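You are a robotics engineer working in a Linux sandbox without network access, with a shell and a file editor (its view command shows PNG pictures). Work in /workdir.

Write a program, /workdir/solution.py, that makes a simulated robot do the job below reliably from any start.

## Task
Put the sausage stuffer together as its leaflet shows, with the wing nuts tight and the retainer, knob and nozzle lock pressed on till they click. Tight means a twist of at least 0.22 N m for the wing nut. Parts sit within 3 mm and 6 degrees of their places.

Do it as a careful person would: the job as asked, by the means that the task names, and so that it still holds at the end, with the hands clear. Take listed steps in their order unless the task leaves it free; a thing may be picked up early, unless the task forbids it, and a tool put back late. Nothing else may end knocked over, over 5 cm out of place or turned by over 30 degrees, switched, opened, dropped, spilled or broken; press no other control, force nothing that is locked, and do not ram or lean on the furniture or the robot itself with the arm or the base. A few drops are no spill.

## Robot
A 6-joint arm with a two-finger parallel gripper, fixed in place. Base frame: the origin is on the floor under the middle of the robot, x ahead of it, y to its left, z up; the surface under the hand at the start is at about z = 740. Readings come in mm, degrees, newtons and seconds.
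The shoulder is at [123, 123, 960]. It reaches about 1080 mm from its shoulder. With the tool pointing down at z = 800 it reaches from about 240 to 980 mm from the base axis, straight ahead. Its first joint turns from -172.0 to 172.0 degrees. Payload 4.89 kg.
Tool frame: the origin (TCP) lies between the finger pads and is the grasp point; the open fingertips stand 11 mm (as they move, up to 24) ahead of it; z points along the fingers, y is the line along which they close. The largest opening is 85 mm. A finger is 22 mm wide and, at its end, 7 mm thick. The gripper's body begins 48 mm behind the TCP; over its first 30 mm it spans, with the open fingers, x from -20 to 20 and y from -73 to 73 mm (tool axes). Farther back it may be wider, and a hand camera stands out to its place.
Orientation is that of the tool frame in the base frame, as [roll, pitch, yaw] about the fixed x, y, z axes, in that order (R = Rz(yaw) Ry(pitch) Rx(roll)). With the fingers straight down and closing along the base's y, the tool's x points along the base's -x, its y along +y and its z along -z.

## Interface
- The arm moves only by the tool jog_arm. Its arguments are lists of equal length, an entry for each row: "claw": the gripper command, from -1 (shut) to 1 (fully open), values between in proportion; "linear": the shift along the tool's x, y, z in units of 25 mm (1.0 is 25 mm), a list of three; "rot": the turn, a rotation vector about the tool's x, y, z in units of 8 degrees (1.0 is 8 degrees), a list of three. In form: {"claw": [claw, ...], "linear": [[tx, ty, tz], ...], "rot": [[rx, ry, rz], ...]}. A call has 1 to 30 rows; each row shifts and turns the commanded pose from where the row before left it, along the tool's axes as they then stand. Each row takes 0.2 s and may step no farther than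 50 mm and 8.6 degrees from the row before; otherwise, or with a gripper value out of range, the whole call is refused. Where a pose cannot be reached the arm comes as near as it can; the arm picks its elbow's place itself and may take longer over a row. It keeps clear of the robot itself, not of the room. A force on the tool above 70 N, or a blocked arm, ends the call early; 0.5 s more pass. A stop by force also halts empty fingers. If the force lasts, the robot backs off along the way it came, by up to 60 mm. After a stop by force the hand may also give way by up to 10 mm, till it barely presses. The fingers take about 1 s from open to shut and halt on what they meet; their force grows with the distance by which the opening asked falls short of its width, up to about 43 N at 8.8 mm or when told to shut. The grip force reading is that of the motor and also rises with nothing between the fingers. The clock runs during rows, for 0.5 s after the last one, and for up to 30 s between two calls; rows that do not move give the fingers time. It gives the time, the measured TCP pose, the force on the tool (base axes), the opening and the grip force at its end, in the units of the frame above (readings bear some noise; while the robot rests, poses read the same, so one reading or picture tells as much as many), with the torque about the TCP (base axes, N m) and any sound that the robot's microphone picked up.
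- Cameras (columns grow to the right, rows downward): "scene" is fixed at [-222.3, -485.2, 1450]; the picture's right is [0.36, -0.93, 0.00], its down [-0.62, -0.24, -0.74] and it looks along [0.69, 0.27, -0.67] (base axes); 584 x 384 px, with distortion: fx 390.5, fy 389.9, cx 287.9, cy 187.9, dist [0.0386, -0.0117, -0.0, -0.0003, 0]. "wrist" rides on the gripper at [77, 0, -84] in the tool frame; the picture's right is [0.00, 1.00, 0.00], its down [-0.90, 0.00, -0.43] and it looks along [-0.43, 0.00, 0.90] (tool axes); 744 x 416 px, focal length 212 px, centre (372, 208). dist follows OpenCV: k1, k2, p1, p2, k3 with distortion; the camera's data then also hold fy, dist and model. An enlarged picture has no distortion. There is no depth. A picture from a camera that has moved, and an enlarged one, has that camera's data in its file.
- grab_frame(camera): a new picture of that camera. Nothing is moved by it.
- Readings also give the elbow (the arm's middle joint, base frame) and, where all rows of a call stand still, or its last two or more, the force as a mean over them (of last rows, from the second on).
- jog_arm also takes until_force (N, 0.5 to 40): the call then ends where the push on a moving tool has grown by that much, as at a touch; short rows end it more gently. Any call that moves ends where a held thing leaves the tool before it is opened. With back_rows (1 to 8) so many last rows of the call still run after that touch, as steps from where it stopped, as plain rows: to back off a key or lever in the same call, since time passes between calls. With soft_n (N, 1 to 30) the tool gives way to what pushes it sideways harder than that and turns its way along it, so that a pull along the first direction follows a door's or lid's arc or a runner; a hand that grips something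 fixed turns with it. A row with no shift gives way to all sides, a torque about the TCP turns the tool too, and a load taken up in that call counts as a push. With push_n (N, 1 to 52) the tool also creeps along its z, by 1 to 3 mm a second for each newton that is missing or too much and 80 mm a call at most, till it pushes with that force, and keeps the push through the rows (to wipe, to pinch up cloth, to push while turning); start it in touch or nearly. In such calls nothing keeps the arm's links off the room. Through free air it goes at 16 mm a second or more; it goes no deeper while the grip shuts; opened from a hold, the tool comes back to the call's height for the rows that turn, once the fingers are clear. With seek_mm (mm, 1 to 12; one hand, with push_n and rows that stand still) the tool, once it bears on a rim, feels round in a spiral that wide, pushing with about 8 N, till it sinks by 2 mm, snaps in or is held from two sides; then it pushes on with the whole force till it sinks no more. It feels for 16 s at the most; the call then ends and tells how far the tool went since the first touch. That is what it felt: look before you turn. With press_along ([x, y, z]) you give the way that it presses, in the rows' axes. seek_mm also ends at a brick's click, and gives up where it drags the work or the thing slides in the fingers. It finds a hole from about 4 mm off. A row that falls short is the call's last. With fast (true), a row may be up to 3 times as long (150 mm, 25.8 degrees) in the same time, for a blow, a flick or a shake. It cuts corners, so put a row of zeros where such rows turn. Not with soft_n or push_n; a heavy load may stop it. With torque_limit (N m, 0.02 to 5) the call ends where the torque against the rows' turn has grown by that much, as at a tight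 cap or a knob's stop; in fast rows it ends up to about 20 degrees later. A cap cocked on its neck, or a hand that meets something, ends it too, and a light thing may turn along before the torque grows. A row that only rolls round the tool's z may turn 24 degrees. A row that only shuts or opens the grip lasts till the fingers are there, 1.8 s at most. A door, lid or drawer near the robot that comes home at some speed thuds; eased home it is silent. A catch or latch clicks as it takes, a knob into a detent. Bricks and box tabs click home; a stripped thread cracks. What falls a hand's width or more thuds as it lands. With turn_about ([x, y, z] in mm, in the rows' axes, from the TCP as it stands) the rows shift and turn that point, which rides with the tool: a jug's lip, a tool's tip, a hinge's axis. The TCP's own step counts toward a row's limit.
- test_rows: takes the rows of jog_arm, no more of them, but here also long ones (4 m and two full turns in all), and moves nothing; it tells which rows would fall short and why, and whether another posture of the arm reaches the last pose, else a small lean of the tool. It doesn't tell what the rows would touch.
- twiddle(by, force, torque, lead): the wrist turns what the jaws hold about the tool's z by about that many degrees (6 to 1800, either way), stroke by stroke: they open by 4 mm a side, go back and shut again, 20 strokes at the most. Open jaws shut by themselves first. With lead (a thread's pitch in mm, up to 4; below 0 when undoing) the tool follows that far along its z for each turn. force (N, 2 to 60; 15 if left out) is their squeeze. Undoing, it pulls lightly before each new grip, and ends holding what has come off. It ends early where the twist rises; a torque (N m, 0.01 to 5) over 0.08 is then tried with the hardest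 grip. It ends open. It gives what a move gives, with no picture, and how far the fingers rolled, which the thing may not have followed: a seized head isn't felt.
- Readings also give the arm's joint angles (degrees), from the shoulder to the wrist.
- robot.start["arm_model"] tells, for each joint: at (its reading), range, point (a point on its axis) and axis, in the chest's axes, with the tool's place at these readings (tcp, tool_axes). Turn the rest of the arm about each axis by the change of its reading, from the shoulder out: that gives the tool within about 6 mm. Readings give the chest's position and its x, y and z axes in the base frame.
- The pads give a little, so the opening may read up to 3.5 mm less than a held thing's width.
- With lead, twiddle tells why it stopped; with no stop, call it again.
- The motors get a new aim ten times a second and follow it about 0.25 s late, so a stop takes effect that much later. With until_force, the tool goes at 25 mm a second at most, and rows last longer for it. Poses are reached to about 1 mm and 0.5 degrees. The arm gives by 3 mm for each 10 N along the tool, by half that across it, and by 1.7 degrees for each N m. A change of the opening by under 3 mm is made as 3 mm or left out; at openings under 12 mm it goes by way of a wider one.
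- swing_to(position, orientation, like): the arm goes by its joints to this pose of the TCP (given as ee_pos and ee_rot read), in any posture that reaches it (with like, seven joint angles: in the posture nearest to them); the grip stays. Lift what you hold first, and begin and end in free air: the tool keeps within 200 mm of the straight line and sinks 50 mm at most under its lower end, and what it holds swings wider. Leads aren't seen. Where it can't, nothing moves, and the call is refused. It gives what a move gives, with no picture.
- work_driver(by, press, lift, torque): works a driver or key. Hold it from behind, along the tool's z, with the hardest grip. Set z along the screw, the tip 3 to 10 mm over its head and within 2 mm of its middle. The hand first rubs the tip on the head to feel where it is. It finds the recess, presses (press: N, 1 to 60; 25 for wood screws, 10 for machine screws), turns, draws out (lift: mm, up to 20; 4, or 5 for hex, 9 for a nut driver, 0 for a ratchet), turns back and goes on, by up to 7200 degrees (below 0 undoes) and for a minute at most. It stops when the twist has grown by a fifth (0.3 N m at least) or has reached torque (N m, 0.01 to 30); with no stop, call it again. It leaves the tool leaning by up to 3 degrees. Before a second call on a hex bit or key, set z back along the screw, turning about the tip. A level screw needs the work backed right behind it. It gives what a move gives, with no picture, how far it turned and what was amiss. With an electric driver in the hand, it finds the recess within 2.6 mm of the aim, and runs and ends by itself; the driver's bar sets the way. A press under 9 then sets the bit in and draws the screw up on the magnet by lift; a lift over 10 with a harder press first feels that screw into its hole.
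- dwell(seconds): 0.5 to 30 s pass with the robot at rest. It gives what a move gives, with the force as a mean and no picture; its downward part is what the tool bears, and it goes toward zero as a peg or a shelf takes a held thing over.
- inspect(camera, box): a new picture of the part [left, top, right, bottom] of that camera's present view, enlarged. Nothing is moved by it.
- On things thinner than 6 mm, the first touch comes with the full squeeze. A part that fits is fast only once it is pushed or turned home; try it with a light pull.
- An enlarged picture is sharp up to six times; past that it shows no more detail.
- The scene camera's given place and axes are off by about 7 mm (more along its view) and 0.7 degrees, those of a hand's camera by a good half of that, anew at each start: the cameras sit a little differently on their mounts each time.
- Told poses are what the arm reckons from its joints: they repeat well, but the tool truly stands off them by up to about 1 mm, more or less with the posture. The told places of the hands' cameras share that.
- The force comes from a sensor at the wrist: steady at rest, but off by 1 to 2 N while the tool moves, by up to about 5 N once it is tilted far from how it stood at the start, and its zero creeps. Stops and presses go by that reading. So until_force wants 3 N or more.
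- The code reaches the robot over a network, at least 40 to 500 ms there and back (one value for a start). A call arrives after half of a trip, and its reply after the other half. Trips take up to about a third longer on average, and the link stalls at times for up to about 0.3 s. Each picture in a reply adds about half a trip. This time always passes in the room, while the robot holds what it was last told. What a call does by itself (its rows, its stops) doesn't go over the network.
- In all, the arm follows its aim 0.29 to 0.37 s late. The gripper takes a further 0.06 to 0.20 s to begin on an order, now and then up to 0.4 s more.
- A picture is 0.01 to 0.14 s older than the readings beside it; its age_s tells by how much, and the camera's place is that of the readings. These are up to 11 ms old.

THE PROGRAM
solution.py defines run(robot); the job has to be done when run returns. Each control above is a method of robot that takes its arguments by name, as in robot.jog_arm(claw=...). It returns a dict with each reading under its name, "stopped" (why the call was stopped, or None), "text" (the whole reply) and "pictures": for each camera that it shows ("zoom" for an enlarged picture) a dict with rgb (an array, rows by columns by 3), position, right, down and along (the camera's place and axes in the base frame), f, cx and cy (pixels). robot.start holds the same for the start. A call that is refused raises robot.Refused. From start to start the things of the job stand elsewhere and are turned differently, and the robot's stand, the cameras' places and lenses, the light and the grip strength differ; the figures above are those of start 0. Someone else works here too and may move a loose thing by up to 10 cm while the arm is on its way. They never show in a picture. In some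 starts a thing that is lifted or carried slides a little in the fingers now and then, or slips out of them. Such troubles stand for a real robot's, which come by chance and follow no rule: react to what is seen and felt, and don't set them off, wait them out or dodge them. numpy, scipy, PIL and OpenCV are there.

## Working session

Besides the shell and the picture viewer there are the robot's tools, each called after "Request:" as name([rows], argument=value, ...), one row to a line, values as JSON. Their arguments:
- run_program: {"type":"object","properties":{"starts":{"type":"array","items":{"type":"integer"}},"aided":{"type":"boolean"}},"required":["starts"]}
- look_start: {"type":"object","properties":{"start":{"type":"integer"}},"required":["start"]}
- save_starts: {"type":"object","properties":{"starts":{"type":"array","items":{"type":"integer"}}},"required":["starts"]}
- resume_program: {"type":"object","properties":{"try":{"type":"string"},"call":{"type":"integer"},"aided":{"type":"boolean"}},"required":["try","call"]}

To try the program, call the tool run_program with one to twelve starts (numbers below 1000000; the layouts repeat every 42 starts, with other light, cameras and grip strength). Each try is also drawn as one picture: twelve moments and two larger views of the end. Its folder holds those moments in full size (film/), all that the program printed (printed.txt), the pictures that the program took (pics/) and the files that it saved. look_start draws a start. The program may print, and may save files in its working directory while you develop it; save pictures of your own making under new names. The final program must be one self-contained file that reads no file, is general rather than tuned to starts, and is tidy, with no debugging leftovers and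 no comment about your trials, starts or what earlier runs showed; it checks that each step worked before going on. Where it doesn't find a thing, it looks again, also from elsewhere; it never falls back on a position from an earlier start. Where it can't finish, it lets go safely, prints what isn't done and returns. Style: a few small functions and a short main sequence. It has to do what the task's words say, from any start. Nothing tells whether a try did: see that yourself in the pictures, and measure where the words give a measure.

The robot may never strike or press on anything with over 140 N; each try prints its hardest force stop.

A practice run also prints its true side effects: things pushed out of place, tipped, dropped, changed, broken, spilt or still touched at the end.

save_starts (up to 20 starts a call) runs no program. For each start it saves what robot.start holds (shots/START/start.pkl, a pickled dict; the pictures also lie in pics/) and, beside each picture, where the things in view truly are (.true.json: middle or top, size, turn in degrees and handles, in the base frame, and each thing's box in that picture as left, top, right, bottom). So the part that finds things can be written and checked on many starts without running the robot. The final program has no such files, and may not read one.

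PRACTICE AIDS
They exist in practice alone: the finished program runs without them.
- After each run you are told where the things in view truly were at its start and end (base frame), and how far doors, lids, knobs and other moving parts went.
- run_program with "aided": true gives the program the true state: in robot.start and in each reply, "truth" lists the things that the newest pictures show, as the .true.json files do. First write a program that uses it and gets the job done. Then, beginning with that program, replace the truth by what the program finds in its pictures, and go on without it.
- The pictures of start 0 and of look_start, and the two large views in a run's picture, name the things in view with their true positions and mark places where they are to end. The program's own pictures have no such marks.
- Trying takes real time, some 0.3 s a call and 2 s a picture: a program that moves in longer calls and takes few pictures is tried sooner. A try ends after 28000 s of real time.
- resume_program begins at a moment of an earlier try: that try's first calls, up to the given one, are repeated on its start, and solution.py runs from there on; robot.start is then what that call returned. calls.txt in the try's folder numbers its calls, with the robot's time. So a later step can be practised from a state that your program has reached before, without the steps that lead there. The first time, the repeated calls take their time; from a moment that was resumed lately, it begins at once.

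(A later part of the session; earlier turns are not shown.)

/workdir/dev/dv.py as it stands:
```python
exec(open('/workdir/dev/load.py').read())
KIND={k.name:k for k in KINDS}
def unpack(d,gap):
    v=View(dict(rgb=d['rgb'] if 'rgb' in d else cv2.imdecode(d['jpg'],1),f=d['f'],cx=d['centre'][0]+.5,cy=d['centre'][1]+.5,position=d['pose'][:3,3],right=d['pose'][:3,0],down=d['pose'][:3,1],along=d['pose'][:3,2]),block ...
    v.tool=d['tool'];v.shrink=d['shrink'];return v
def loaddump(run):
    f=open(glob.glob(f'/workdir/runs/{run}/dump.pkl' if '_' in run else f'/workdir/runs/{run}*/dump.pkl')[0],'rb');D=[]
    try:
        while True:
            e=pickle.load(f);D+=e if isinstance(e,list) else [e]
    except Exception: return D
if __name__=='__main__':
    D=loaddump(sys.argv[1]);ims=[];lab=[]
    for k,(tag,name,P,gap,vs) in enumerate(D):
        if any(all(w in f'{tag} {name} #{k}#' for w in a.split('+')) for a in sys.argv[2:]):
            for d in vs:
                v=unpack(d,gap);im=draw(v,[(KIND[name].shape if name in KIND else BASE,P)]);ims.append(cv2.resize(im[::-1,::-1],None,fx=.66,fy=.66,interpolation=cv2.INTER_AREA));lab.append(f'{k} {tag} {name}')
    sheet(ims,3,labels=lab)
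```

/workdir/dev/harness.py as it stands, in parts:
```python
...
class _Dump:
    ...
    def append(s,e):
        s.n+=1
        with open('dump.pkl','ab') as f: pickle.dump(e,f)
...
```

```bash
cd /workdir/dev; python3 sm.py 034 | cut -c1-170 | head -150
```

```text
##### 034_start42
== 3 piston seal 364.6 cpu 54
 !! MOVED retainer disc [679. 14. 755.] [752. -45. 755.] tilt 0 t 388.7 hand [722. 67. 780.]
== 4 retainer disc 448.1 cpu 5
 #39 locate retainer disc 0.07 moved [-3.1 -5.2 10.9] tilt 21.7 at [-235.6 -166. 5.8] TRUE-est [ 76.6 -53.5 -10.9] tilt 0/22
Trying again: the retainer disc is not where it should be.
== 6 cross head 746.7 cpu 85
Trying again: the cross head slipped out of the fingers.
== 10 wing nut 1056.7 cpu 99
Trying again: the wing nut slipped out of the fingers.
Trying again: the wing nut slipped out of the fingers.
 slid 3.8 [ 2.1 0. -5.3] 15.3
Trying again: the wing nut gave way as it was gripped.
== 11 wing nut 1610.4 cpu 128
 #146 locate wing nut 0.77 moved [-0.3 -1.5 -3.3] tilt 93.2 at [390. -87.1 -0.2] TRUE-est [0.1 1.5 3.4] tilt 90/93
 #147 confirm wing nut 0.85 moved [0.7 0.7 0.9] tilt 90.8 at [389.5 -87.4 0.3] TRUE-est [-0.6 0.8 2.5] tilt 90/91
 #148 watch [0.85 0.84] [-2.8 -0.2 1.7 -2.2 -0. -0.6] gap 21.1 33.9 TRUE-est [0.1 0. 3.4] tilt 91/93
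 slid 1.8 [-1.8 0. 0.4] -10.4
 #149 watch [0.88 0.79] [-1.2 0.1 0.9 -1.3 -0. -0.4] gap 21.1 33.8 TRUE-est [-0.1 -0.2 3.3] tilt 91/93
 #150 watch [0.89 0.86] [-1.4 -0.2 1.8 1.3 0. 1. ] gap 20.9 33.9 TRUE-est [-0.3 -0. 3.8] tilt 91/93
 #153 confirm wing nut 0.85 moved [ 0.4 -0.2 -3.3] tilt 87.7 at [378.4 -85.2 -0.6] TRUE-est [-1.2 0.1 2.9] tilt 90/88
== 14 nozzle lock 2237.4 cpu 1
 slid 1.1 [-0.9 0. -0.5] 0.4
== 16 thin nozzle 2437.8 cpu 1
ALL DONE 2499.0 cpu 164
 0@147 1@238 2@300 3@365 4@448 5@618(6) 6@747 7@876 8@942 9@1000 10@1057(4) 11@1610(3) 12@2091 13@2166 14@2237 15@2374 16@2438
##### 034_start46
== 10 wing nut 947.7 cpu 88
 slid 1.3 [ 3.2 0. -5.4] -6.3
 #90 watch [0.81 0.76] [-1.7 -0. 3. 0.5 5. 0. ] gap 4.8 23.5 TRUE-est [ 2.9 -0.1 -4.9] tilt 6/0
 #91 watch [0.81 0.72] [-2.4 -0.2 3.9 0.9 4.8 0.1] gap 4.8 23.6 TRUE-est [ 3.4 -0.5 -5.7] tilt 6/0
 #92 watch [0.8 0.73] [-2.1 0.7 3.7 0.8 4.3 0.1] gap 4.8 24.3 TRUE-est [ 2.7 -0.6 -4.9] tilt 7/0
 #93 watch [0.78 0.61] [-0.7 0.1 1.2 0.5 4.1 0. ] gap 4.8 23.7 TRUE-est [ 2.6 0.4 -4.9] tilt 7/0
Trying again: the wing nut does not go in.
== 11 wing nut 1444.6 cpu 100
 #110 confirm wing nut 0.85 moved [-1.3 1.6 -1.7] tilt 3.0 at [280.5 48.8 -7.5] TRUE-est [ 1.3 -1.3 1.7] tilt 0/3
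== 13 steel nozzle 1846.2 cpu 
 slid 1.6 [-0.1 0. 0.1] -3.8
== 16 thin nozzle 2128.3 cpu 1
ALL DONE 2206.7 cpu 129
 0@134 1@219 2@281 3@343 4@439 5@578 6@689 7@763 8@828 9@889 10@948(20) 11@1445(2) 12@1762 13@1846(2) 14@1929 15@2053 16@2128
##### 034_start47
== 4 retainer disc 437.9 cpu 6
 slid 1.1 [-0.7 0. -0.8] -0.1
== 7 guide bush 727.3 cpu 83
 #56 watch [0.92 0.87] [ 0.1 0.1 3.1 -0.3 0.3 0. ] gap 28.8 30.4 TRUE-est [-0.3 -0.1 -2.8] tilt 0/0
 slid 1.9 [0.2 0. 2.9] 0.3
== 10 wing nut 913.7 cpu 90
 #82 confirm wing nut 0.76 moved [ 0.3 -0.6 -6. ] tilt 92.7 at [219.8 50.5 -2.4] TRUE-est [-0.4 1. 5.4] tilt 90/93
 #89 confirm wing nut 0.88 moved [ 1. -1.6 -1.4] tilt 0.7 at [214.9 17.3 -7.6] TRUE-est [-0.8 1.5 2.3] tilt 0/1
== 11 wing nut 1289.0 cpu 102
 #97 confirm wing nut 0.71 moved [ 0. -1.9 -4.2] tilt 93.7 at [ 330.4 -167.8 -1.9] TRUE-est [0.3 2.6 5.1] tilt 90/94
 slid 1.6 [ 0.1 0. -1.4] -10.5
 slid 1.1 [ 1.2 0. -0.3] 2.0
 #109 watch [0.81 0.74] [-0.9 -0.1 2. -1.2 0.5 0. ] gap 4.8 29.7 TRUE-est [ 1.6 -1.2 -1.4] tilt 2/0
 slid 1.4 [-0.1 0. 1.7] 3.9
== 13 steel nozzle 1775.8 cpu 
Trying again: the steel nozzle slipped out of the fingers.
== 14 nozzle lock 1904.8 cpu 1
Trying again: the nozzle lock slipped out of the fingers.
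Trying again: the nozzle lock slipped out of the fingers.
Trying again: the nozzle lock does not click.
Trying again: the outlet cup is not where it should be.
Trying again: the nozzle lock does not click.
Trying again: the outlet cup is not where it should be.
Trying again: the nozzle lock does not click.
 #158 locate outlet cup 0.33 moved [ 0.6 -0.6 -1.9] tilt 0.0 at [-0.2 0.2 -2.6] TRUE-est [0. 0.2 2.3] tilt 0/0
Trying again: the outlet cup is not where it should be.
Trying again: the nozzle lock does not click.
Trying again: the outlet cup is not where it should be.
Trying again: the nozzle lock does not click.
Trying again: the outlet cup is not where it should be.
Trying again: the nozzle lock does not click.
Trying again: the outlet cup is not where it should be.
Trying again: the nozzle lock does not click.
Trying again: the outlet cup is not where it should be.
Trying again: the nozzle lock does not click.
Trying again: the outlet cup is not where it should be.
Trying again: the nozzle lock does not click.
Traceback (most recent call last):
##### 034_start54
== 10 wing nut 927.1 cpu 80
 #90 confirm wing nut 0.83 moved [-1.3 -2.8 -2.6] tilt 2.6 at [-212.4 -109.2 -8.4] TRUE-est [0.7 2.2 3.1] tilt 0/3
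 slid 1.3 [-0.3 0. -1.5] 0.8
== 11 wing nut 1218.7 cpu 87
 #105 confirm wing nut 0.87 moved [-1. -2.3 -2.2] tilt 0.7 at [191.8 67.1 -7.9] TRUE-est [0.7 1.9 2.7] tilt 0/1
 slid 1.1 [-0.8 0. -0.5] -1.4
== 14 nozzle lock 1668.8 cpu 9
Trying again: the nozzle lock does not sit in the fingers as it should.
Trying again: the nozzle lock does not sit in the fingers as it should.
== 16 thin nozzle 2278.9 cpu 1
 slid 1.2 [-0.3 0. -1.2] -0.4
ALL DONE 2366.9 cpu 167
 0@139 1@229 2@284 3@350 4@434 5@564 6@673 7@745 8@813 9@870 10@927(2) 11@1219(2) 12@1516 13@1603 14@1669(3) 15@2200 16@2279
##### 034_start56
== 0 outlet cup 150.4 cpu 39
 #14 watch [0.5 0.42] [ 0.3 0.3 -0.2 -0.9 -0.6 -0. ] gap 58.1 39.3 TRUE-est [ 0.1 -0.6 -14. ] tilt 0/0
Trying again: the outlet cup does not sit in the fingers as it should.
== 2 plunger 333.2 cpu 51
 #28 confirm barrel 0.74 moved [ 0.6 0.3 -1.5] tilt 0.2 at [-387.1 65.2 -6.5] TRUE-est [-1.7 -0.5 1.7] tilt 0/0
== 3 piston seal 404.6 cpu 55
 slid 1.5 [-1.9 0. 0.5] -0.5
== 7 guide bush 779.2 cpu 79
Trying again: the guide bush slipped out of the fingers.
== 10 wing nut 1106.9 cpu 95
 #103 confirm wing nut 0.65 moved [ 1.7 4.3 -5.6] tilt 96.1 at [ 297.2 -124. -2.4] TRUE-est [-2.3 -3.7 6.6] tilt 90/96
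 slid 2.4 [-0.7 0. 3.1] 6.0
 #109 confirm wing nut 0.82 moved [ 0.9 -0.1 -2.9] tilt 88.4 at [-222.3 -111.8 0.2] TRUE-est [-1.4 0.2 2.6] tilt 90/88
 #115 confirm wing nut 0.87 moved [ 1.2 -1.7 -1.1] tilt 0.5 at [-211.2 -116.1 -7.3] TRUE-est [-1.1 1. 2.5] tilt 0/0
 #117 watch [0.74 0.71] [-1.1 -0.2 1.8 0.9 -3.4 0. ] gap 4.8 38.3 TRUE-est [-0. -0.1 2.2] tilt 0/0
== 11 wing nut 1483.6 cpu 105
 slid 1.3 [-2.9 0. 3.7] -13.0
 #129 watch [0.91 0.84] [-2.4 -0.4 4. 0.5 -0. 1. ] gap 20.7 39.5 TRUE-est [1.1 1.3 4.6] tilt 90/89
 #130 locate wing nut 0.55 moved [-3.1 2.2 -6.8] tilt 84.8 at [-213.1 -86.3 -5.2] TRUE-est [-0.7 2.5 6.5] tilt 129/85
 #139 confirm wing nut 0.66 moved [ 1.9 -0.8 -5. ] tilt 87.4 at [-213.5 -79.1 -3. ] TRUE-est [-2.2 0.6 5.7] tilt 90/87
 slid 1.2 [-0.9 0. 2.7] -5.3
 #147 watch [0.66 0.49] [-0.5 0.3 -1.3 -0.1 -1.5 -0. ] gap 4.8 38.1 TRUE-est [-0.4 -0.6 2.3] tilt 0/0
 slid 1.3 [-0.5 0. -1.3] -1.5
 #148 watch [0.76 0.72] [ 0.4 -0. -0.8 -0. 2.2 0. ] gap 4.8 38.4 TRUE-est [-0.3 -0.7 2.2] tilt 0/0
Trying again: the wing nut slipped out of the fingers.
 #158 confirm wing nut 0.87 moved [ 0.6 -2. -1.7] tilt 0.7 at [-268.9 31.5 -7.7] TRUE-est [-1.3 1.5 2.9] tilt 0/1
== 16 thin nozzle 2484.7 cpu 1
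ALL DONE 2548.0 cpu 185
 0@150 1@275 2@333 3@405 4@490 5@620 6@712 7@779(2) 8@973(3) 9@1047 10@1107(2) 11@1484(7) 12@2136 13@2221 14@2293 15@2414 16@2485
##### 034_start58
== 0 outlet cup 177.1 cpu 44
 #10 locate outlet cup 0.05 moved [-8.1 3.6 -4.6] tilt 19.8 at [-218.6 -41.6 -3.9] TRUE-est [-54. 39.8 4.6] tilt 0/20
Trying again: the outlet cup is not where it should be.
== 8 washer 1025.2 cpu 94
 #75 watch [0.91 0.91] [ 0.2 -0. -2.1 0.1 0.2 0. ] gap 23.2 32.6 TRUE-est [-0.4 0.7 2.2] tilt 0/0
 slid 1.1 [ 0. 0. -1.9] 0.2
== 10 wing nut 1152.2 cpu 99
 #87 confirm wide nozzle 0.91 moved [-0.5 -1.3 0.7] tilt 0.6 at [282.5 -34.9 -3.9] TRUE-est [-0. 1.6 -2. ] tilt 0/1
 #89 confirm wing nut 0.82 moved [ 0.3 1.2 -2.2] tilt 88.1 at [ 319.6 -133.2 0.2] TRUE-est [-0.8 -0.4 2.1] tilt 90/88
Trying again: the wing nut slipped out of the fingers.
 #104 confirm wing nut 0.89 moved [-0.9 -2.7 -2.4] tilt 1.8 at [360.9 -17. -8. ] TRUE-est [1. 2.5 2.7] tilt 0/2
== 11 wing nut 1590.7 cpu 117
Trying again: the fingers did not get hold of the wing nut.
== 16 thin nozzle 2348.0 cpu 1
ALL DONE 2451.8 cpu 148
 0@177(3) 1@338 2@410 3@487 4@591 5@735 6@844(4) 7@946 8@1025 9@1092 10@1152(6) 11@1591(2) 12@1964 13@2061 14@2134 15@2267 16@2348
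##### 034_start61
 !! MOVED wing nut [ 349. -501. 758.] [ 417. -482. 758.] tilt 90 t 144.8 hand [ 405. -472. 826.]
 #2 locate wing nut 0.04 moved [-1. 1. 1.] tilt 82.3 at [ 307.5 -100.3 3. ] TRUE-est [69.9 16.6 -0.8] tilt 90/82
== 0 outlet cup 199.1 cpu 59
Trying again: the outlet cup slipped out of the fingers.
 #13 locate outlet cup 0.06 moved [-0.3 0.3 0. ] tilt 0.0 at [ 0. -0.4 0. ] TRUE-est [-75.6 -52. 0.4] tilt 180/0
 slid 1.4 [0.6 0. 0.6] 2.0
Trying again: the outlet cup slipped out of the fingers.
```

```bash
cd /workdir; sed -n '/== 0 /,$p' runs/034_start61/printed.txt | cut -c1-170 | head -60
```

```text
== 0 outlet cup 199.1 cpu 59
  #6 confirm plunger 0.76 moved [-0.9  0.1  0.5] tilt 0.1 at [-398.9   59.9   -4.9] TRUE-est [ 1.8 -0.3  0.2] tilt 0/0
  #7 confirm barrel 0.79 moved [ 0.6  0.  -0.9] tilt 0.2 at [-279.6   64.5   -6.2] TRUE-est [-0.5 -0.7  1.6] tilt 0/0
  #8 confirm outlet cup 0.79 moved [ 0.2  0.1 -0.6] tilt 0.6 at [-232.9  -43.    -6.7] TRUE-est [ 0.1 -0.5  1.9] tilt 0/1
  #9 locate outlet cup 0.75 moved [0.1 0.1 0.7] tilt 0.0 at [-233.   -43.    -5.3] TRUE-est [ 0.2 -0.5  0.6] tilt 0/0
  plan True 1.4 w 58.6 tilt 0 origin in tool [ 0.    0.   27.12]
  #10 confirm outlet cup 0.72 moved [0.2 0.2 0.9] tilt 0.9 at [-233.2  -42.6   -4.9] TRUE-est [-0.  -0.7  0.4] tilt 0/1
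  at pick -5.5 [-0.03  0.02  0.01] [-0.7, 0.1, 2.4] 58.4 31.8
  #11 watch [0.74 0.69] [ 0.   0.1 -1.   0.5 -0.5 -0. ] gap 58.4 31.7 TRUE-est [ 0.2 -0.6  1.3] tilt 0/0
     slid 0.8 [ 0.  0. -1.] -0.5
  #12 watch [0.78 0.72] [-0.   0.  -0.  -0.1  0.  -0. ] gap 58.4 32.0 TRUE-est [ 0.5 -0.7  1.6] tilt 0/0
     slid 0.0 [-0.  0. -0.] 0.0
Trying again: the outlet cup slipped out of the fingers.
  #13 locate outlet cup 0.06 moved [-0.3  0.3  0. ] tilt 0.0 at [ 0.  -0.4  0. ] TRUE-est [-75.6 -52.    0.4] tilt 180/0
  survey 0 -45 ['outlet cup'] 257.0
  found 2 outlet cup 0.75 [ 90. -32.  23.] 179
  #14 locate outlet cup 0.72 moved [ 0.4  0.1 -0.5] tilt 178.6 at [104.6 -34.6  47.3] TRUE-est [ 0.1 -0.5  0.8] tilt 180/179
  plan False 3.0 w 58.6 tilt 49 origin in tool [-11.89  -0.    -3.59]
  #15 confirm outlet cup 0.86 moved [-0.6 -0.4 -0.2] tilt 179.7 at [104.8 -34.7  48.2] TRUE-est [ 0.7 -0.1  0.3] tilt 180/180
  at pick -5.5 [ 0.26 -0.13  0.12] [2.1, -1.1, 4.7] 58.8 31.0
  #16 watch [0.83 0.61] [ 0.5  0.   0.7  0.1  2.  -0.1] gap 58.8 32.1 TRUE-est [ 0.  -0.3  0.1] tilt 180/179
     slid 1.4 [0.6 0.  0.6] 2.0
  #17 watch [0.76 0.73] [ 0.2  0.2  0.3  0.3  0.5 -0.3] gap 58.8 31.7 TRUE-est [ 0.2 -0.4 -0.3] tilt 180/179
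     slid 0.5 [0.1 0.  0.3] 0.5
Trying again: the outlet cup slipped out of the fingers.
  #18 locate outlet cup 0.05 moved [-0.2  0.1 -0.4] tilt 0.0 at [ 0.1 -0.1 -0.4] TRUE-est [-502.7  708.3 -751.1] tilt 90/0
  survey 0 -45 ['outlet cup'] 367.6
  survey -325 -65 ['outlet cup'] 392.3
  survey 325 -65 ['outlet cup'] 445.4
  survey -200 -120 ['outlet cup'] 501.5
  survey 200 -120 ['outlet cup'] 527.8
  survey -380 70 ['outlet cup'] 582.0
  survey 380 70 ['outlet cup'] 635.8
  survey -540 -90 ['outlet cup'] 691.3
  survey 540 -90 ['outlet cup'] 746.8
  #19 confirm outlet cup 0.06 moved [-0.3  0.7  1.6] tilt 1.4 at [-0.6 -1.2  1.3] TRUE-est [-502.6  707.6 -753.1] tilt 90/1
  survey 0 -45 ['outlet cup'] 845.0
  survey 325 -65 ['outlet cup'] 868.5
  survey -325 -65 ['outlet cup'] 921.8
  survey 200 -120 ['outlet cup'] 947.9
  survey -200 -120 ['outlet cup'] 1002.2
  survey 380 70 ['outlet cup'] 1056.0
  survey -380 70 ['outlet cup'] 1110.7
  survey 540 -90 ['outlet cup'] 1165.3
  survey -540 -90 ['outlet cup'] 1223.2
Traceback (most recent call last):
  File "solution.py", line 1853, in run
    save_state(job,k);LOG('==',k,STEPS[k].kind.name,job.arm.reading['time'],'cpu',round(time.process_time()));job.install(STEPS[k])
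                                                                                                              ~~~~~~~~~~~^^^^^^^^^^
  File "solution.py", line 1757, in install
    if self.attempt(step):
       ~~~~~~~~~~~~^^^^^^
  File "solution.py", line 1722, in attempt
    raise Stuck(f"the {step.kind.name} is nowhere to be seen")
<run_path>.Stuck: the outlet cup is nowhere to be seen



                                                                                                                                                                          
```

```bash
cd /workdir; grep -n "left the tool" runs/034_*/calls.txt | cut -c1-260; echo; sed -n '/== 6 /,$p' runs/034_start71/printed.txt | cut -c1-170 | head -70
```

```text
== 6 cross head 852.2 cpu 115
  #58 locate cross head 0.97 moved [ 0.1 -0.7  0.1] tilt 0.0 at [-364.6  -84.3   -5. ] TRUE-est [ 0.  -0.3 -0.2] tilt 0/0
  plan True 2.5 w 48 tilt 0 origin in tool [ 0.    0.   24.27]
  #59 confirm cross head 0.94 moved [ 0.1 -0.1  0.9] tilt 1.0 at [-364.5  -84.2   -4.8] TRUE-est [-0.  -0.1 -0.4] tilt 0/1
  at pick -5.2 [ 0.44  0.41 -0.7 ] [-0.5, -0.4, 0.3] 48.0 28.1
  #60 watch [0.97 0.92] [ 0.1  0.2 -0.7  0.9 -0.1  0. ] gap 48.0 28.2 TRUE-est [ 0.  -0.2  0.5] tilt 0/0
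     slid 0.4 [ 0.   0.  -0.6] -0.1
  #61 watch [0.97 0.92] [-0.   0.   0.1  0.1  0.   0. ] gap 48.0 28.7 TRUE-est [ 0.1 -0.5  0.3] tilt 0/0
     slid 0.0 [-0.   0.   0.1] 0.0
  #62 watch [0.93 0.88] [ 0.1  0.1  0.2 -0.4  0.1 -0. ] gap 48.0 28.9 TRUE-est [0.5 0.  0.2] tilt 0/0
     slid 0.2 [0.  0.  0.2] 0.1
  lower 5.1 at [ -0.2  -0.2 162.1] off [-0.05  0.27] [0.2, -1.2, -2.4] True 48.0 None
  #63 watch [0.93 0.88] [ 0.1  0.1  0.3  0.1 -0.   0. ] gap 48.0 28.1 TRUE-est [-0.1  0.   0.7] tilt 0/0
     slid 0.3 [0.1 0.  0.4] -0.0
  lower 7.6 at [ -0.1   0.5 164.6] off [-0.54 -0.3 ] [-3.3, 0.5, -2.0] True 48.0 None
  lower 8.8 at [ -0.3   0.8 165.8] off [0.27 0.5 ] [-3.5, -0.1, -2.9] True 48.0 None
  lower 9.4 at [  1.3   0.6 166.4] off [-0.02 -0.5 ] [-1.0, 0.0, -2.6] True 48.0 None
  lower 10.1 at [  0.5  -0.4 167.1] off [ 0.4 -0.1] [1.2, -1.6, -3.0] True 48.0 None
  lower 11.7 at [  0.   -0.7 168.7] off [ 0.   -0.42] [1.3, -3.9, -2.3] True 48.0 None
  lower 14.8 at [  0.   -0.4 171.8] off [-0.82 -0.61] [-1.0, -1.5, -2.9] True 48.0 None
  #64 watch [0.94 0.89] [-0.1  0.1  0.4 -0.2  0.  -0. ] gap 48.0 28.9 TRUE-est [-0.5  0.1  0.2] tilt 0/0
     slid 0.2 [-0.   0.   0.3] 0.0
  lower 16.8 at [ -0.1   0.9 173.8] off [-1.23 -0.57] [0.1, -1.1, -2.5] True 48.0 None
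  lower 19.4 at [ -0.1   0.8 176.4] off [-0.95  0.65] [-2.7, 2.7, -3.3] True 48.0 None
  lower 21.4 at [  1.3   0.7 178.4] off [-1.03  0.51] [-4.0, 2.5, -3.7] True 48.0 None
  lower 18.7 at [  1.5   0.6 175.7] off [-0.05  0.4 ] [1.1, 2.0, -3.5] True 48.0 None
  lower 19.3 at [  1.5  -0.6 176.3] off [0.2  0.54] [3.4, 1.7, -3.1] True 48.0 None
  lower 21.8 at [  1.6  -0.7 178.8] off [ 0.35 -0.64] [0.9, -0.8, -2.3] True 48.0 None
  #65 watch [0.94 0.89] [ 0.1  0.1  0.4 -0.5  0.3  0. ] gap 48.0 28.5 TRUE-est [0.  0.1 0.4] tilt 1/1
     slid 0.4 [0.1 0.  0.4] 0.3
  lower 23.1 at [ -0.   -0.6 180.1] off [ 1.23 -0.73] [0.4, -0.7, -2.7] True 48.0 None
  lower 26.6 at [ -0.2  -0.6 183.6] off [ 0.31 -1.35] [0.6, -0.9, -3.3] True 48.0 None
  lower 28.5 at [ -2.5  -0.6 185.5] off [0.79 0.27] [0.6, -1.1, -2.6] True 48.0 None
  lower 28.8 at [ -1.4   0.2 185.8] off [-0.47 -0.28] [0.0, 0.1, -2.5] True 48.0 None
Trying again: the cross head does not go in.
  #66 locate cross head 0.96 moved [0.4 0.6 0.4] tilt 0.0 at [-365.2  -84.5   -4.9] TRUE-est [-0.3 -0.8 -0.3] tilt 0/0
  plan True 2.5 w 48 tilt 0 origin in tool [ 0.    0.   24.27]
  #67 confirm cross head 0.94 moved [-0.1 -0.   0.7] tilt 0.3 at [-365.2  -84.5   -5.1] TRUE-est [-0.2 -0.8 -0.1] tilt 0/0
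  at pick -5.0 [-0.28  0.06 -0.04] [0.2, 0.2, 1.0] 48.0 28.8
  #68 watch [0.97 0.92] [-0.1  0.3 -0.8 -0.6 -0.3  0. ] gap 48.0 28.9 TRUE-est [-0.1 -0.   0.5] tilt 0/0
     slid 0.7 [-0.2  0.  -0.7] -0.3
  #69 watch [0.97 0.92] [ 0.  -0.   0.1 -0.1  0.2 -0. ] gap 48.0 29.1 TRUE-est [-0.   0.3  0.7] tilt 0/0
     slid 0.2 [0.  0.  0.1] 0.2
Trying again: the cross head slipped out of the fingers.
  #70 locate cross head 0.11 moved [2.5 9.3 3.4] tilt 0.0 at [ -8.4  -4.9 160.4] TRUE-est [  12.    75.2 -148.7] tilt 149/0
  survey 0 -45 ['cross head'] 1088.4
  found 2 cross head 0.91 [-71. -49.  17.] 32
Trying again: the cross head lies where it cannot be gripped.
  shove [ 19.93 -34.68  -0.03] tilt 18
  #71 confirm cross head 0.93 moved [-0.4 -0.7 -1.7] tilt 32.2 at [-72.2 -51.2  11.2] TRUE-est [0.1 0.5 1.5] tilt 149/32
  shoved [-37.79   9.54   1.96] [2.0, -1.3, 2.7] None
  #72 locate cross head 0.27 moved [ 4.3 -5.3  7.2] tilt 29.9 at [-54.2 -74.   21.9] TRUE-est [ 15.3  -8.2 -11.4] tilt 153/30
Trying again: the cross head is not where it should be.
  survey 0 -45 ['cross head'] 1198.4
  found 2 cross head 0.93 [-58. -55.  16.] 27
Trying again: the cross head lies where it cannot be gripped.
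  shove [ 19.93 -34.68  -0.03] tilt 24
  #73 confirm cross head 0.91 moved [-0.7 -0.6 -1.9] tilt 27.5 at [-59.  -57.4   9.2] TRUE-est [ 0.4 -0.   1.2] tilt 153/27
  shoved [-37.71  11.28   1.39] [1.1, -2.0, 2.1] None
  #74 locate cross head 0.42 moved [ 4.2 -6.9  7.2] tilt 33.9 at [-41.5 -80.7  20. ] TRUE-est [ 2.4 -4.6 -7.3] tilt 147/34
Trying again: the cross head is not where it should be.
  survey 0 -45 ['cross head'] 1309.5
  found 2 cross head 0.91 [-40. -73.  18.] 33
Trying again: the cross head lies where it cannot be gripped.
  shove [-38.62  10.43   0.02] tilt 0
  shoved [33.79 19.63 -0.59] [0.0, -0.4, -0.1] None
  #75 locate cross head 0.13 moved [-5.3  0.3 -5.3] tilt 25.9 at [-69.6 -70.6   6.9] TRUE-est [-11.1 -18.5  -6.6] tilt 180/26
Trying again: the cross head is not where it should be.
  survey 0 -45 ['cross head'] 1404.0
  found 0 cross head 0.93 [-49. -63.   6.] 1
```

```bash
cd /workdir; sed -n '/== 14 /,$p' runs/034_start47/printed.txt | grep -v "press \[" | cut -c1-170 | head -60
```

```text
== 14 nozzle lock 1904.8 cpu 123
  #131 confirm wide nozzle 0.90 moved [-0.1  0.4  0.2] tilt 0.4 at [363.1  48.3  -5.2] TRUE-est [ 0.2 -0.2 -0.8] tilt 0/0
  #132 locate nozzle lock 0.96 moved [0.2 0.3 0.2] tilt 0.0 at [359.9 -19.6  -5.9] unseen
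  plan True 2.8 w 38 tilt 24 origin in tool [ 2.23 -0.   28.36]
  #133 confirm nozzle lock 0.88 moved [ 0.5 -0.6  0.1] tilt 0.2 at [360.  -18.9  -6.1] unseen
  at pick -3.6 [ 0.   -0.17 -0.07] [-1.3, 3.3, 0.8] 38.1 30.7
  #134 watch [0.89 0.84] [-0.9  0.   0.5  0.2 -0.3 -0.1] gap 38.1 30.7 unseen
     slid 0.5 [-0.5  0.   0. ] -0.3
  #135 watch [0.89 0.84] [ 0.3 -0.  -0.4 -0.3  0.1  0.1] gap 38.1 31.0 unseen
     slid 0.1 [ 0.2  0.  -0.2] 0.1
Trying again: the nozzle lock slipped out of the fingers.
  #136 locate nozzle lock 0.22 moved [  5.   -7.9 -11.8] tilt 13.2 at [  2.7 -39.   20.8] unseen
  survey 0 -45 ['nozzle lock'] 1962.7
  found 0 nozzle lock 0.93 [140.  -5.  -2.] 15
  #137 locate nozzle lock 0.96 moved [ 0.   0.3 -0.1] tilt 16.4 at [140.9  -1.4 -10.3] unseen
  plan False 2.7 w 25 tilt 8 origin in tool [ 6.51 -3.5  26.6 ]
  #138 confirm nozzle lock 0.88 moved [ 0.2  0.8 -1.1] tilt 16.0 at [140.1  -1.9 -11.1] unseen
  at pick -5.5 [-0.07  0.52  0.34] [-1.4, 1.1, 0.9] 24.9 30.7
  #139 watch [0.88 0.83] [-0.8  0.   1.1 -0.3 -0.4  0.1] gap 24.9 31.4 unseen
     slid 0.1 [-0.4  0.   0.6] -0.4
  #140 watch [0.88 0.83] [ 0.2 -0.  -0.2  0.   0.1 -0. ] gap 24.9 31.3 unseen
     slid 0.0 [ 0.1  0.  -0.1] 0.1
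  #141 watch [0.88 0.83] [ 0.1 -0.  -0.2 -0.1  0.5  0. ] gap 24.9 31.1 unseen
     slid 0.1 [ 0.1  0.  -0.1] 0.5
  lower 0.6 at [240.1 -30.7  -5.6] off [-0.43 -0.69] [-2.0, 0.9, 2.4] True 24.9 None
  #142 locate nozzle lock 0.96 moved [-0.3 -0.2  0.2] tilt 0.0 at [239.8 -31.   -6. ] unseen
  result False [240.09  13.49 -37.84] 0.0
  #143 locate nozzle lock 0.95 moved [ 0.1 -0.2  0.5] tilt 0.0 at [239.8 -30.8  -5.7] unseen
  plan True 4.8 w 38 tilt 24 origin in tool [ 2.23  0.   28.36]
  #144 confirm nozzle lock 0.88 moved [ 0.6 -0.5  0.4] tilt 0.2 at [239.8 -30.   -5.8] unseen
  at pick -3.6 [-0.66 -0.72 -0.12] [-2.1, 3.2, 1.4] 38.1 30.7
  #145 watch [0.89 0.84] [-0.9 -0.   0.3  0.  -0.3 -0. ] gap 38.1 30.6 unseen
     slid 0.6 [-0.6  0.  -0.2] -0.3
  #146 watch [0.89 0.84] [ 0.  0. -0.  0.  0. -0.] gap 38.1 30.7 unseen
     slid 0.0 [ 0.  0. -0.] 0.0
Trying again: the nozzle lock slipped out of the fingers.
  survey 325 -65 ['nozzle lock'] 2087.5
  found 0 nozzle lock 0.89 [242. -33.   2.] 0
  #147 confirm wide nozzle 0.91 moved [0.  0.7 0.1] tilt 0.6 at [362.9  48.2  -5.3] TRUE-est [ 0.1 -0.5 -0.7] tilt 0/1
  #148 locate nozzle lock 0.95 moved [0.  0.4 0.4] tilt 0.0 at [240.8 -30.3  -5.7] unseen
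  plan True 8.8 w 38 tilt 24 origin in tool [ 2.23 -0.   28.36]
  #149 confirm nozzle lock 0.88 moved [ 0.6 -0.3  0.2] tilt 0.2 at [240.5 -29.7  -6. ] unseen
  at pick -3.6 [-0.28 -0.04 -0.11] [-1.4, 3.1, 1.7] 38.1 30.2
  #150 watch [0.89 0.84] [-0.7  0.   0.1 -0.  -0.2  0. ] gap 38.1 30.4 unseen
     slid 0.5 [-0.4  0.  -0.2] -0.2
  #151 watch [0.89 0.84] [-0.1  0.   0.1  0.  -0.  -0. ] gap 38.1 30.9 unseen
     slid 0.0 [-0.1  0.   0.1] -0.0
  #152 watch [0.89 0.84] [ 0.2  0.  -0.3 -0.1  0.4  0. ] gap 38.1 30.2 unseen
     slid 0.1 [ 0.1  0.  -0.1] 0.4
  lower -1.0 at [ -0.4 -42.8  32. ] off [-0.18  0.13] [-1.7, 3.0, 0.7] False 38.1 None
  #153 locate nozzle lock 0.94 moved [-0.3  0.2 -1.5] tilt 0.0 at [ -0.3 -42.9  31.5] unseen
  press tilt 48 cam -90
Trying again: the nozzle lock does not click.
  #154 locate outlet cup 0.33 moved [ 0.3 -0.1 -1.4] tilt 0.0 at [-0.3 -0.3 -2.1] TRUE-est [ 0.3 -0.3  1.9] tilt 0/0
Trying again: the outlet cup is not where it should be.
  #155 locate nozzle lock 0.94 moved [ 0.3 -0.2 -0.1] tilt 0.0 at [ -0.4 -42.5  31.5] unseen
  press tilt 54 cam 75
Trying again: the nozzle lock does not click.
  #156 locate outlet cup 0.35 moved [ 0.3 -0.2 -1.4] tilt 0.0 at [-0.2 -0.3 -2.2] TRUE-est [ 0.3 -0.2  1.9] tilt 0/0
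Trying again: the outlet cup is not where it should be.
```

```bash
cd /workdir; sed -n '/== 6 /,$p' runs/034_start71/printed.txt | cut -c1-170 | sed -n 70,100p; head -3 runs/034_start61/calls.txt; awk '$2>335 && $2<352' runs/034_start61/calls.txt | cut -c1-260; ls runs/034_start61 runs/034_start61/film
```

```text
  found 0 cross head 0.93 [-49. -63.   6.] 1
Trying again: the cross head lies where it cannot be gripped.
Trying again: there is no way to get at the cross head.
Trying again: the cross head lies where it cannot be gripped.
Trying again: there is no way to get at the cross head.
Trying again: the cross head lies where it cannot be gripped.
Trying again: there is no way to get at the cross head.
Trying again: the cross head lies where it cannot be gripped.
Trying again: there is no way to get at the cross head.
Trying again: the cross head lies where it cannot be gripped.
Trying again: there is no way to get at the cross head.
Trying again: the cross head lies where it cannot be gripped.
Trying again: there is no way to get at the cross head.
Traceback (most recent call last):
  File "solution.py", line 1853, in run
    save_state(job,k);LOG('==',k,STEPS[k].kind.name,job.arm.reading['time'],'cpu',round(time.process_time()));job.install(STEPS[k])
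                                                                                                              ~~~~~~~~~~~^^^^^^^^^^
  File "solution.py", line 1762, in install
    raise Stuck(f"the {step.kind.name} could not be fitted")
<run_path>.Stuck: the cross head could not be fitted



                                                                                                                                                                          
1 0.1 s grab_frame
2 1.9 s jog_arm
3 2.0 s grab_frame
270 336.2 s jog_arm
271 337.5 s jog_arm
272 338.8 s jog_arm
273 340.2 s jog_arm
274 342.1 s jog_arm
275 343.0 s jog_arm
276 343.1 s inspect
277 344.7 s jog_arm
278 344.9 s test_rows
279 347.6 s jog_arm
280 347.7 s inspect
281 348.4 s test_rows
282 351.0 s jog_arm
runs/034_start61:
calls.txt
dump.pkl
film
film.png
pics
printed.txt
solution.py
state0.pkl

runs/034_start61/film:
00_0s.png
01_25s.png
02_92s.png
03_132s.png
04_191s.png
05_239s.png
06_351s.png
07_447s.png
08_667s.png
09_900s.png
10_1165s.png
11_1314s.png
```

```bash
cd /workdir/dev; cat da.py; python3 da.py 034_start47 132,137,142,148,153 260
```

```text
# all views of chosen dump entries: da.py run idx,idx [size] [0=no overlay]
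exec(open('/workdir/dev/dv.py').read().split("if __name__")[0])
D=loaddump(sys.argv[1]);ims=[];lab=[];size=int(sys.argv[3]) if len(sys.argv)>3 else 370
for k in map(int,sys.argv[2].split(',')):
    tag,name,P,gap,vs=D[k]
    for d in vs:
        v=unpack(d,gap);ims.append(crop(v,KIND[name].shape,P,size,len(sys.argv)<5,.7));lab.append(f'{k} {tag} {name} {agreement(KIND[name].shape,P,[v]):.2f}')
sheet(ims,min(len(ims),1480//size),labels=lab)
```

View /workdir/dev/m.png

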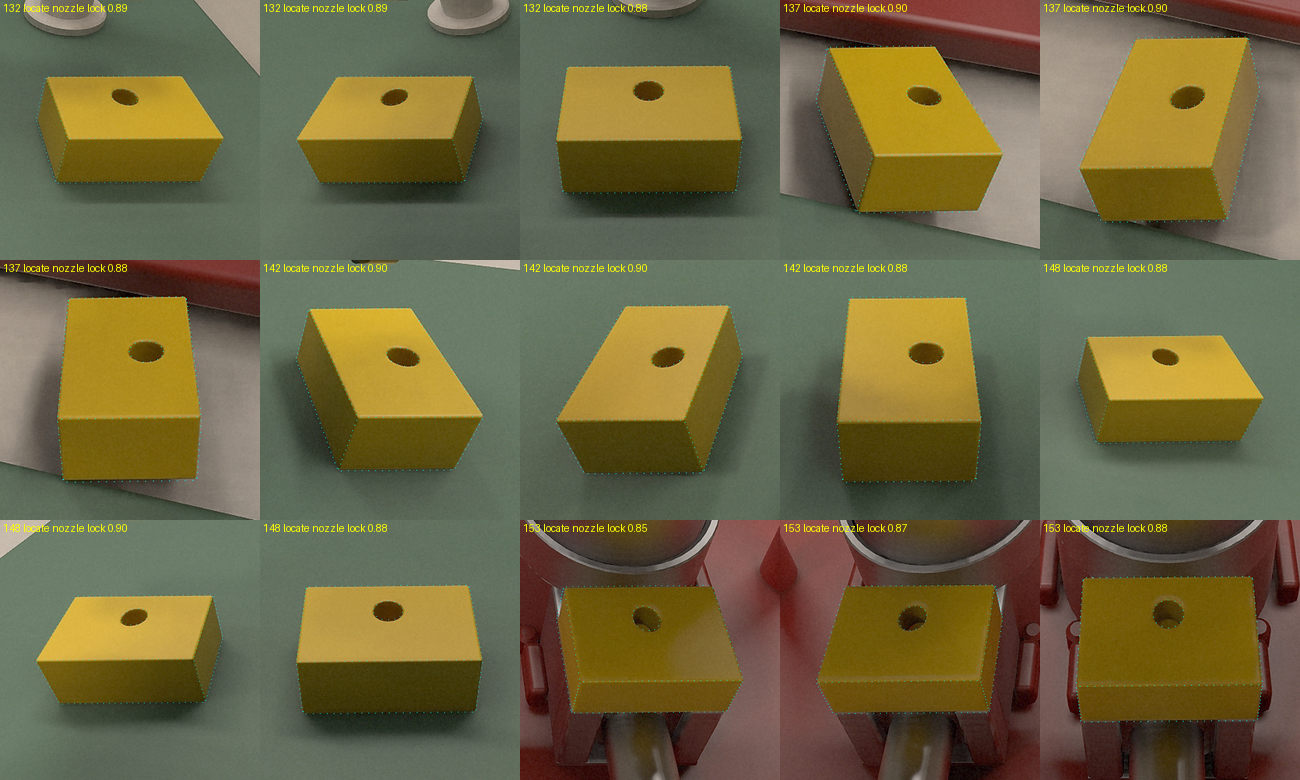

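```bash
cd /workdir; grep -E "locate (retainer|cross head|washer|gasket|piston seal|barrel).*tilt 1[5-8][0-9]/" runs/0[23]*/printed.txt | cut -c1-190 | head -30; echo; grep -c "does not click" runs/0[23]*/printed.txt | grep -v ":0"
```

```text
runs/025_start3/printed.txt:  #102 locate piston seal 0.82 moved [ 0.3  0.2 -0.6] tilt 0.5 at [-95.8  10.4  -0.5] TRUE-est [-0.2  0.4  0.5] tilt 180/0
runs/025_start6/printed.txt:  #89 locate piston seal 0.13 moved [12.5 -0.5  6.6] tilt 1.8 at [-8.   9.5 51.6] TRUE-est [-61.  -10.6 -51.3] tilt 180/2
runs/033_start23/printed.txt:  #51 locate barrel 0.81 moved [ 0.2  0.2 -0.6] tilt 0.0 at [-0.5  0.3 36.4] TRUE-est [ 0.2 -0.2  0.7] tilt 180/0
runs/034_start71/printed.txt:  #72 locate cross head 0.27 moved [ 4.3 -5.3  7.2] tilt 29.9 at [-54.2 -74.   21.9] TRUE-est [ 15.3  -8.2 -11.4] tilt 153/30
runs/034_start71/printed.txt:  #75 locate cross head 0.13 moved [-5.3  0.3 -5.3] tilt 25.9 at [-69.6 -70.6   6.9] TRUE-est [-11.1 -18.5  -6.6] tilt 180/26

runs/027_start17/printed.txt:11
runs/027_start9/printed.txt:11
runs/034_start47/printed.txt:9
```

View /workdir/runs/034_start61/film.png

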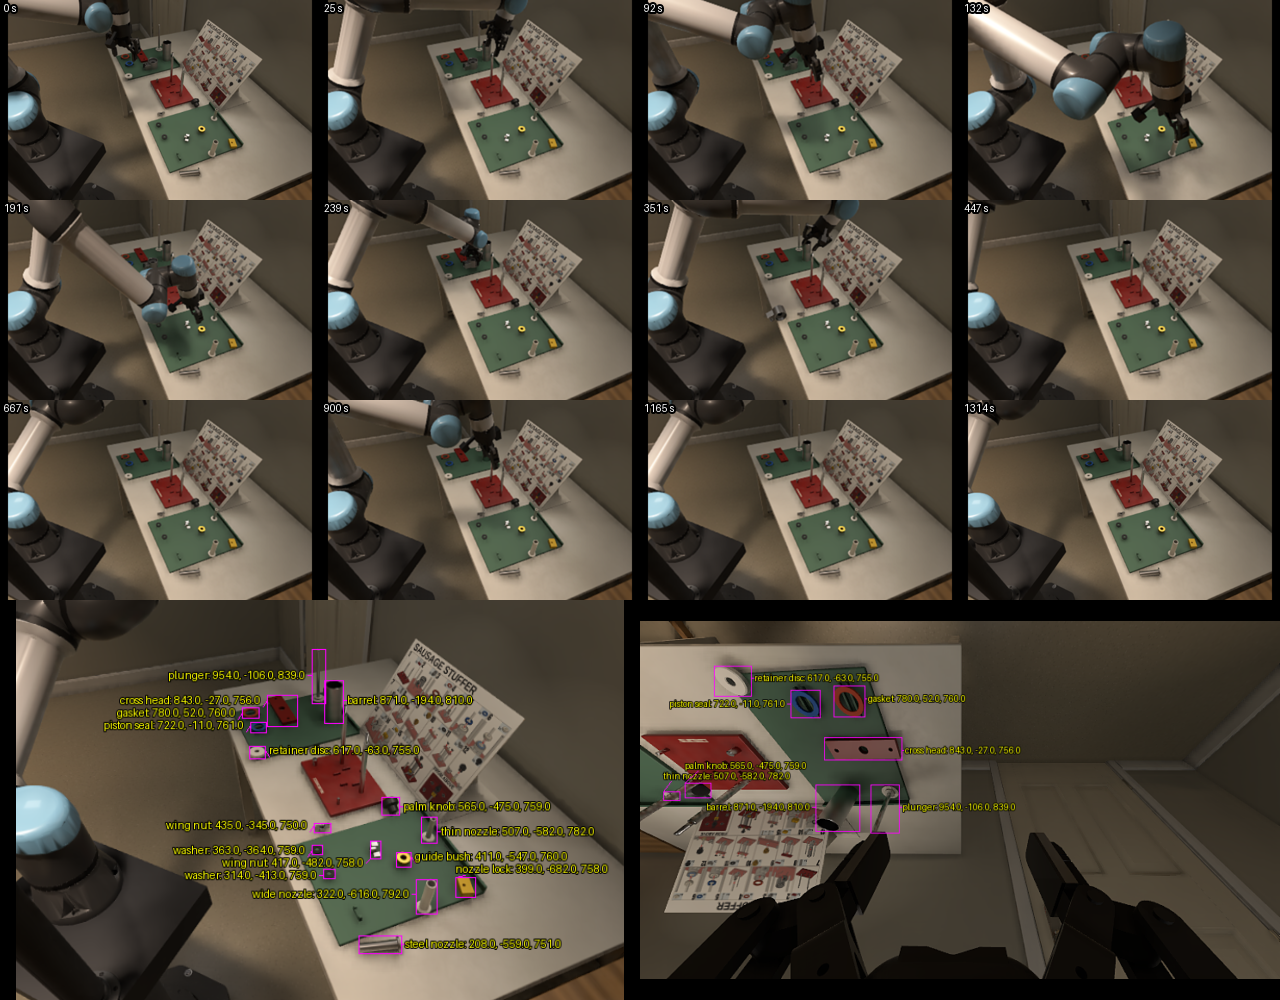

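```bash
cd /workdir; cat > dev/slips.py <<'EOF'
import glob,re
n=0;carries=0
for d in sorted(glob.glob('/workdir/runs/027_*'))+sorted(glob.glob('/workdir/runs/03[0-9]_*')):
    try: L=open(d+'/printed.txt').read().splitlines()
    except Exception: continue
    c=sum(l.startswith('  at pick') for l in L);carries+=c;out=[]
    for i,l in enumerate(L):
        if 'slipped out' in l:
            name=l.split('the ')[1].split(' slipped')[0]
            j=max(k for k in range(i) if L[k].startswith('  at pick'));w=sum('watch' in x for x in L[j:i]);lo=sum('  lower' in x for x in L[j:i])
            f=next((x for x in L[i:] if x.startswith(('  found','  doubt')) and name in x or x.startswith(('Traceback','  result','  plan'))),'')
            out.append(f"{name[:14]} w{w}{'L' if lo else ''} -> "+re.sub(r' +',' ',f.replace(name,''))[:44]);n+=1
    print(d.split('/')[-1],c,'OK' if any('ALL DONE' in l for l in L) else 'FAIL',' | '.join(out))
print(n,carries)
EOF
python3 dev/slips.py
```

```text
027_start1 21 OK 
027_start10 0 FAIL 
027_start11 22 OK 
027_start13 21 OK outlet cup w2 ->  found 0 0.78 [-214. -47. 20.] 0
027_start17 7 FAIL 
027_start2 7 FAIL outlet cup w3 ->  result True [-0.01 -0.23 0.09] 0.0
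027_start3 20 OK 
027_start4 12 FAIL barrel w2 ->  found 0 0.82 [-390. 57. 54.] 0
027_start8 24 OK wing nut w1 ->  found 1 0.8 [149. -99. -7.] 90 | wing nut w2 ->  doubt 0.62 [320. -23. 3.] 91 | wing nut w2 ->  found 0 0.74 [-180. -126. 5.] 3 | nozzle lock w2 ->  found 0 0.9 [171. -1. 3.] 1
027_start9 6 FAIL 
030_start10 23 OK 
030_start12 19 FAIL wing nut w2 ->  doubt 0.58 [292. 56. 4.] 83 | wing nut w2 ->  doubt 0.71 [133. 91. -8.] 121
030_start15 20 OK 
030_start17 19 OK 
030_start18 23 OK 
030_start2 21 OK 
030_start4 39 FAIL outlet cup w3 ->  result True [ 0.02 -0.56 -1.15] 0.0 | retainer disc w2 ->  found 1 0.79 [-122. -54. -1.] 29 | wing nut w1 ->  found 2 0.74 [247. -35. 3.] 90 | wing nut w2 ->  found 2 0.78 [243. -46. 2.] 128 | wing nut w2 ->  doubt 0.66 [326. 55. 4.] 86
030_start6 20 OK 
030_start7 23 OK gasket w2 ->  result True [ 0.47 -0.62 -1.23] 0.0 | barrel w2 ->  found 0 0.85 [-343. 16. 55.] 0 | nozzle lock w2 ->  found 0 0.92 [231. 6. 3.] 0 | nozzle lock w2 ->  found 0 0.93 [290. -61. 3.] 1
030_start9 21 OK 
031_start12 5 FAIL 
032_start0 6 FAIL 
032_start14 6 FAIL 
032_start5 6 FAIL 
033_start20 21 OK wing nut w1 ->  doubt 0.59 [412. 57. 3.] 90 | wing nut w2 ->  doubt 0.64 [394. 4. 6.] 3
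033_start21 20 OK 
033_start22 20 OK 
033_start23 26 OK wing nut w3 ->  doubt 0.7 [241. 54. 3.] 90 | wing nut w2 ->  doubt 0.65 [348. 37. 5.] 2 | nozzle lock w2 ->  found 0 0.91 [349. -38. 3.] 0
033_start24 23 FAIL piston seal w3 ->  result False [ 221.75 -121.62 -49.69] 0.0
033_start25 21 OK 
033_start26 23 OK gasket w3 ->  result True [-0.02 -0.9 -0.86] 0.0 | retainer disc w2 ->  found 0 0.82 [-199. -153. 0.] 1 | guide bush w1 ->  found 0 0.8 [474. 126. -14.] 1
033_start27 24 OK steel nozzle w2 ->  found 1 0.81 [ 153. -133. 1.] 104
033_start28 21 OK 
033_start29 23 FAIL 
034_start42 27 OK cross head w1 ->  found 0 0.98 [-364. -67. 0.] 1 | wing nut w2 ->  doubt 0.64 [347. 26. 2.] 91 | wing nut w2 ->  found 2 0.74 [ 393. -111. 2.] 129
034_start46 21 OK 
034_start47 22 FAIL steel nozzle w2 ->  found 1 0.82 [189. -64. 7.] 96 | nozzle lock w2 ->  found 0 0.93 [140. -5. -2.] 15 | nozzle lock w2 ->  found 0 0.89 [242. -33. 2.] 0
034_start54 26 OK 
034_start56 27 OK guide bush w2 ->  found 0 0.8 [273. 31. 6.] 179 | wing nut w2 ->  doubt 0.65 [-247. 40. 3.] 90
034_start58 20 OK wing nut w2 ->  doubt 0.64 [358. -18. 6.] 2
034_start61 2 FAIL outlet cup w2 ->  found 2 0.75 [ 90. -32. 23.] 179 | outlet cup w2 -> Traceback (most recent call last):
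034_start66 26 OK thin nozzle w2 ->  found 0 0.89 [167. 83. 28.] 0
034_start68 23 OK gasket w2 ->  found 0 0.9 [-222. -64. -3.] 1 | plunger w2 ->  found 1 0.78 [-178. 41. 13.] 97
034_start71 9 FAIL outlet cup w1 ->  found 0 0.72 [-409. 46. 20.] 0 | cross head w2 ->  found 2 0.91 [-71. -49. 17.] 32
44 816
```

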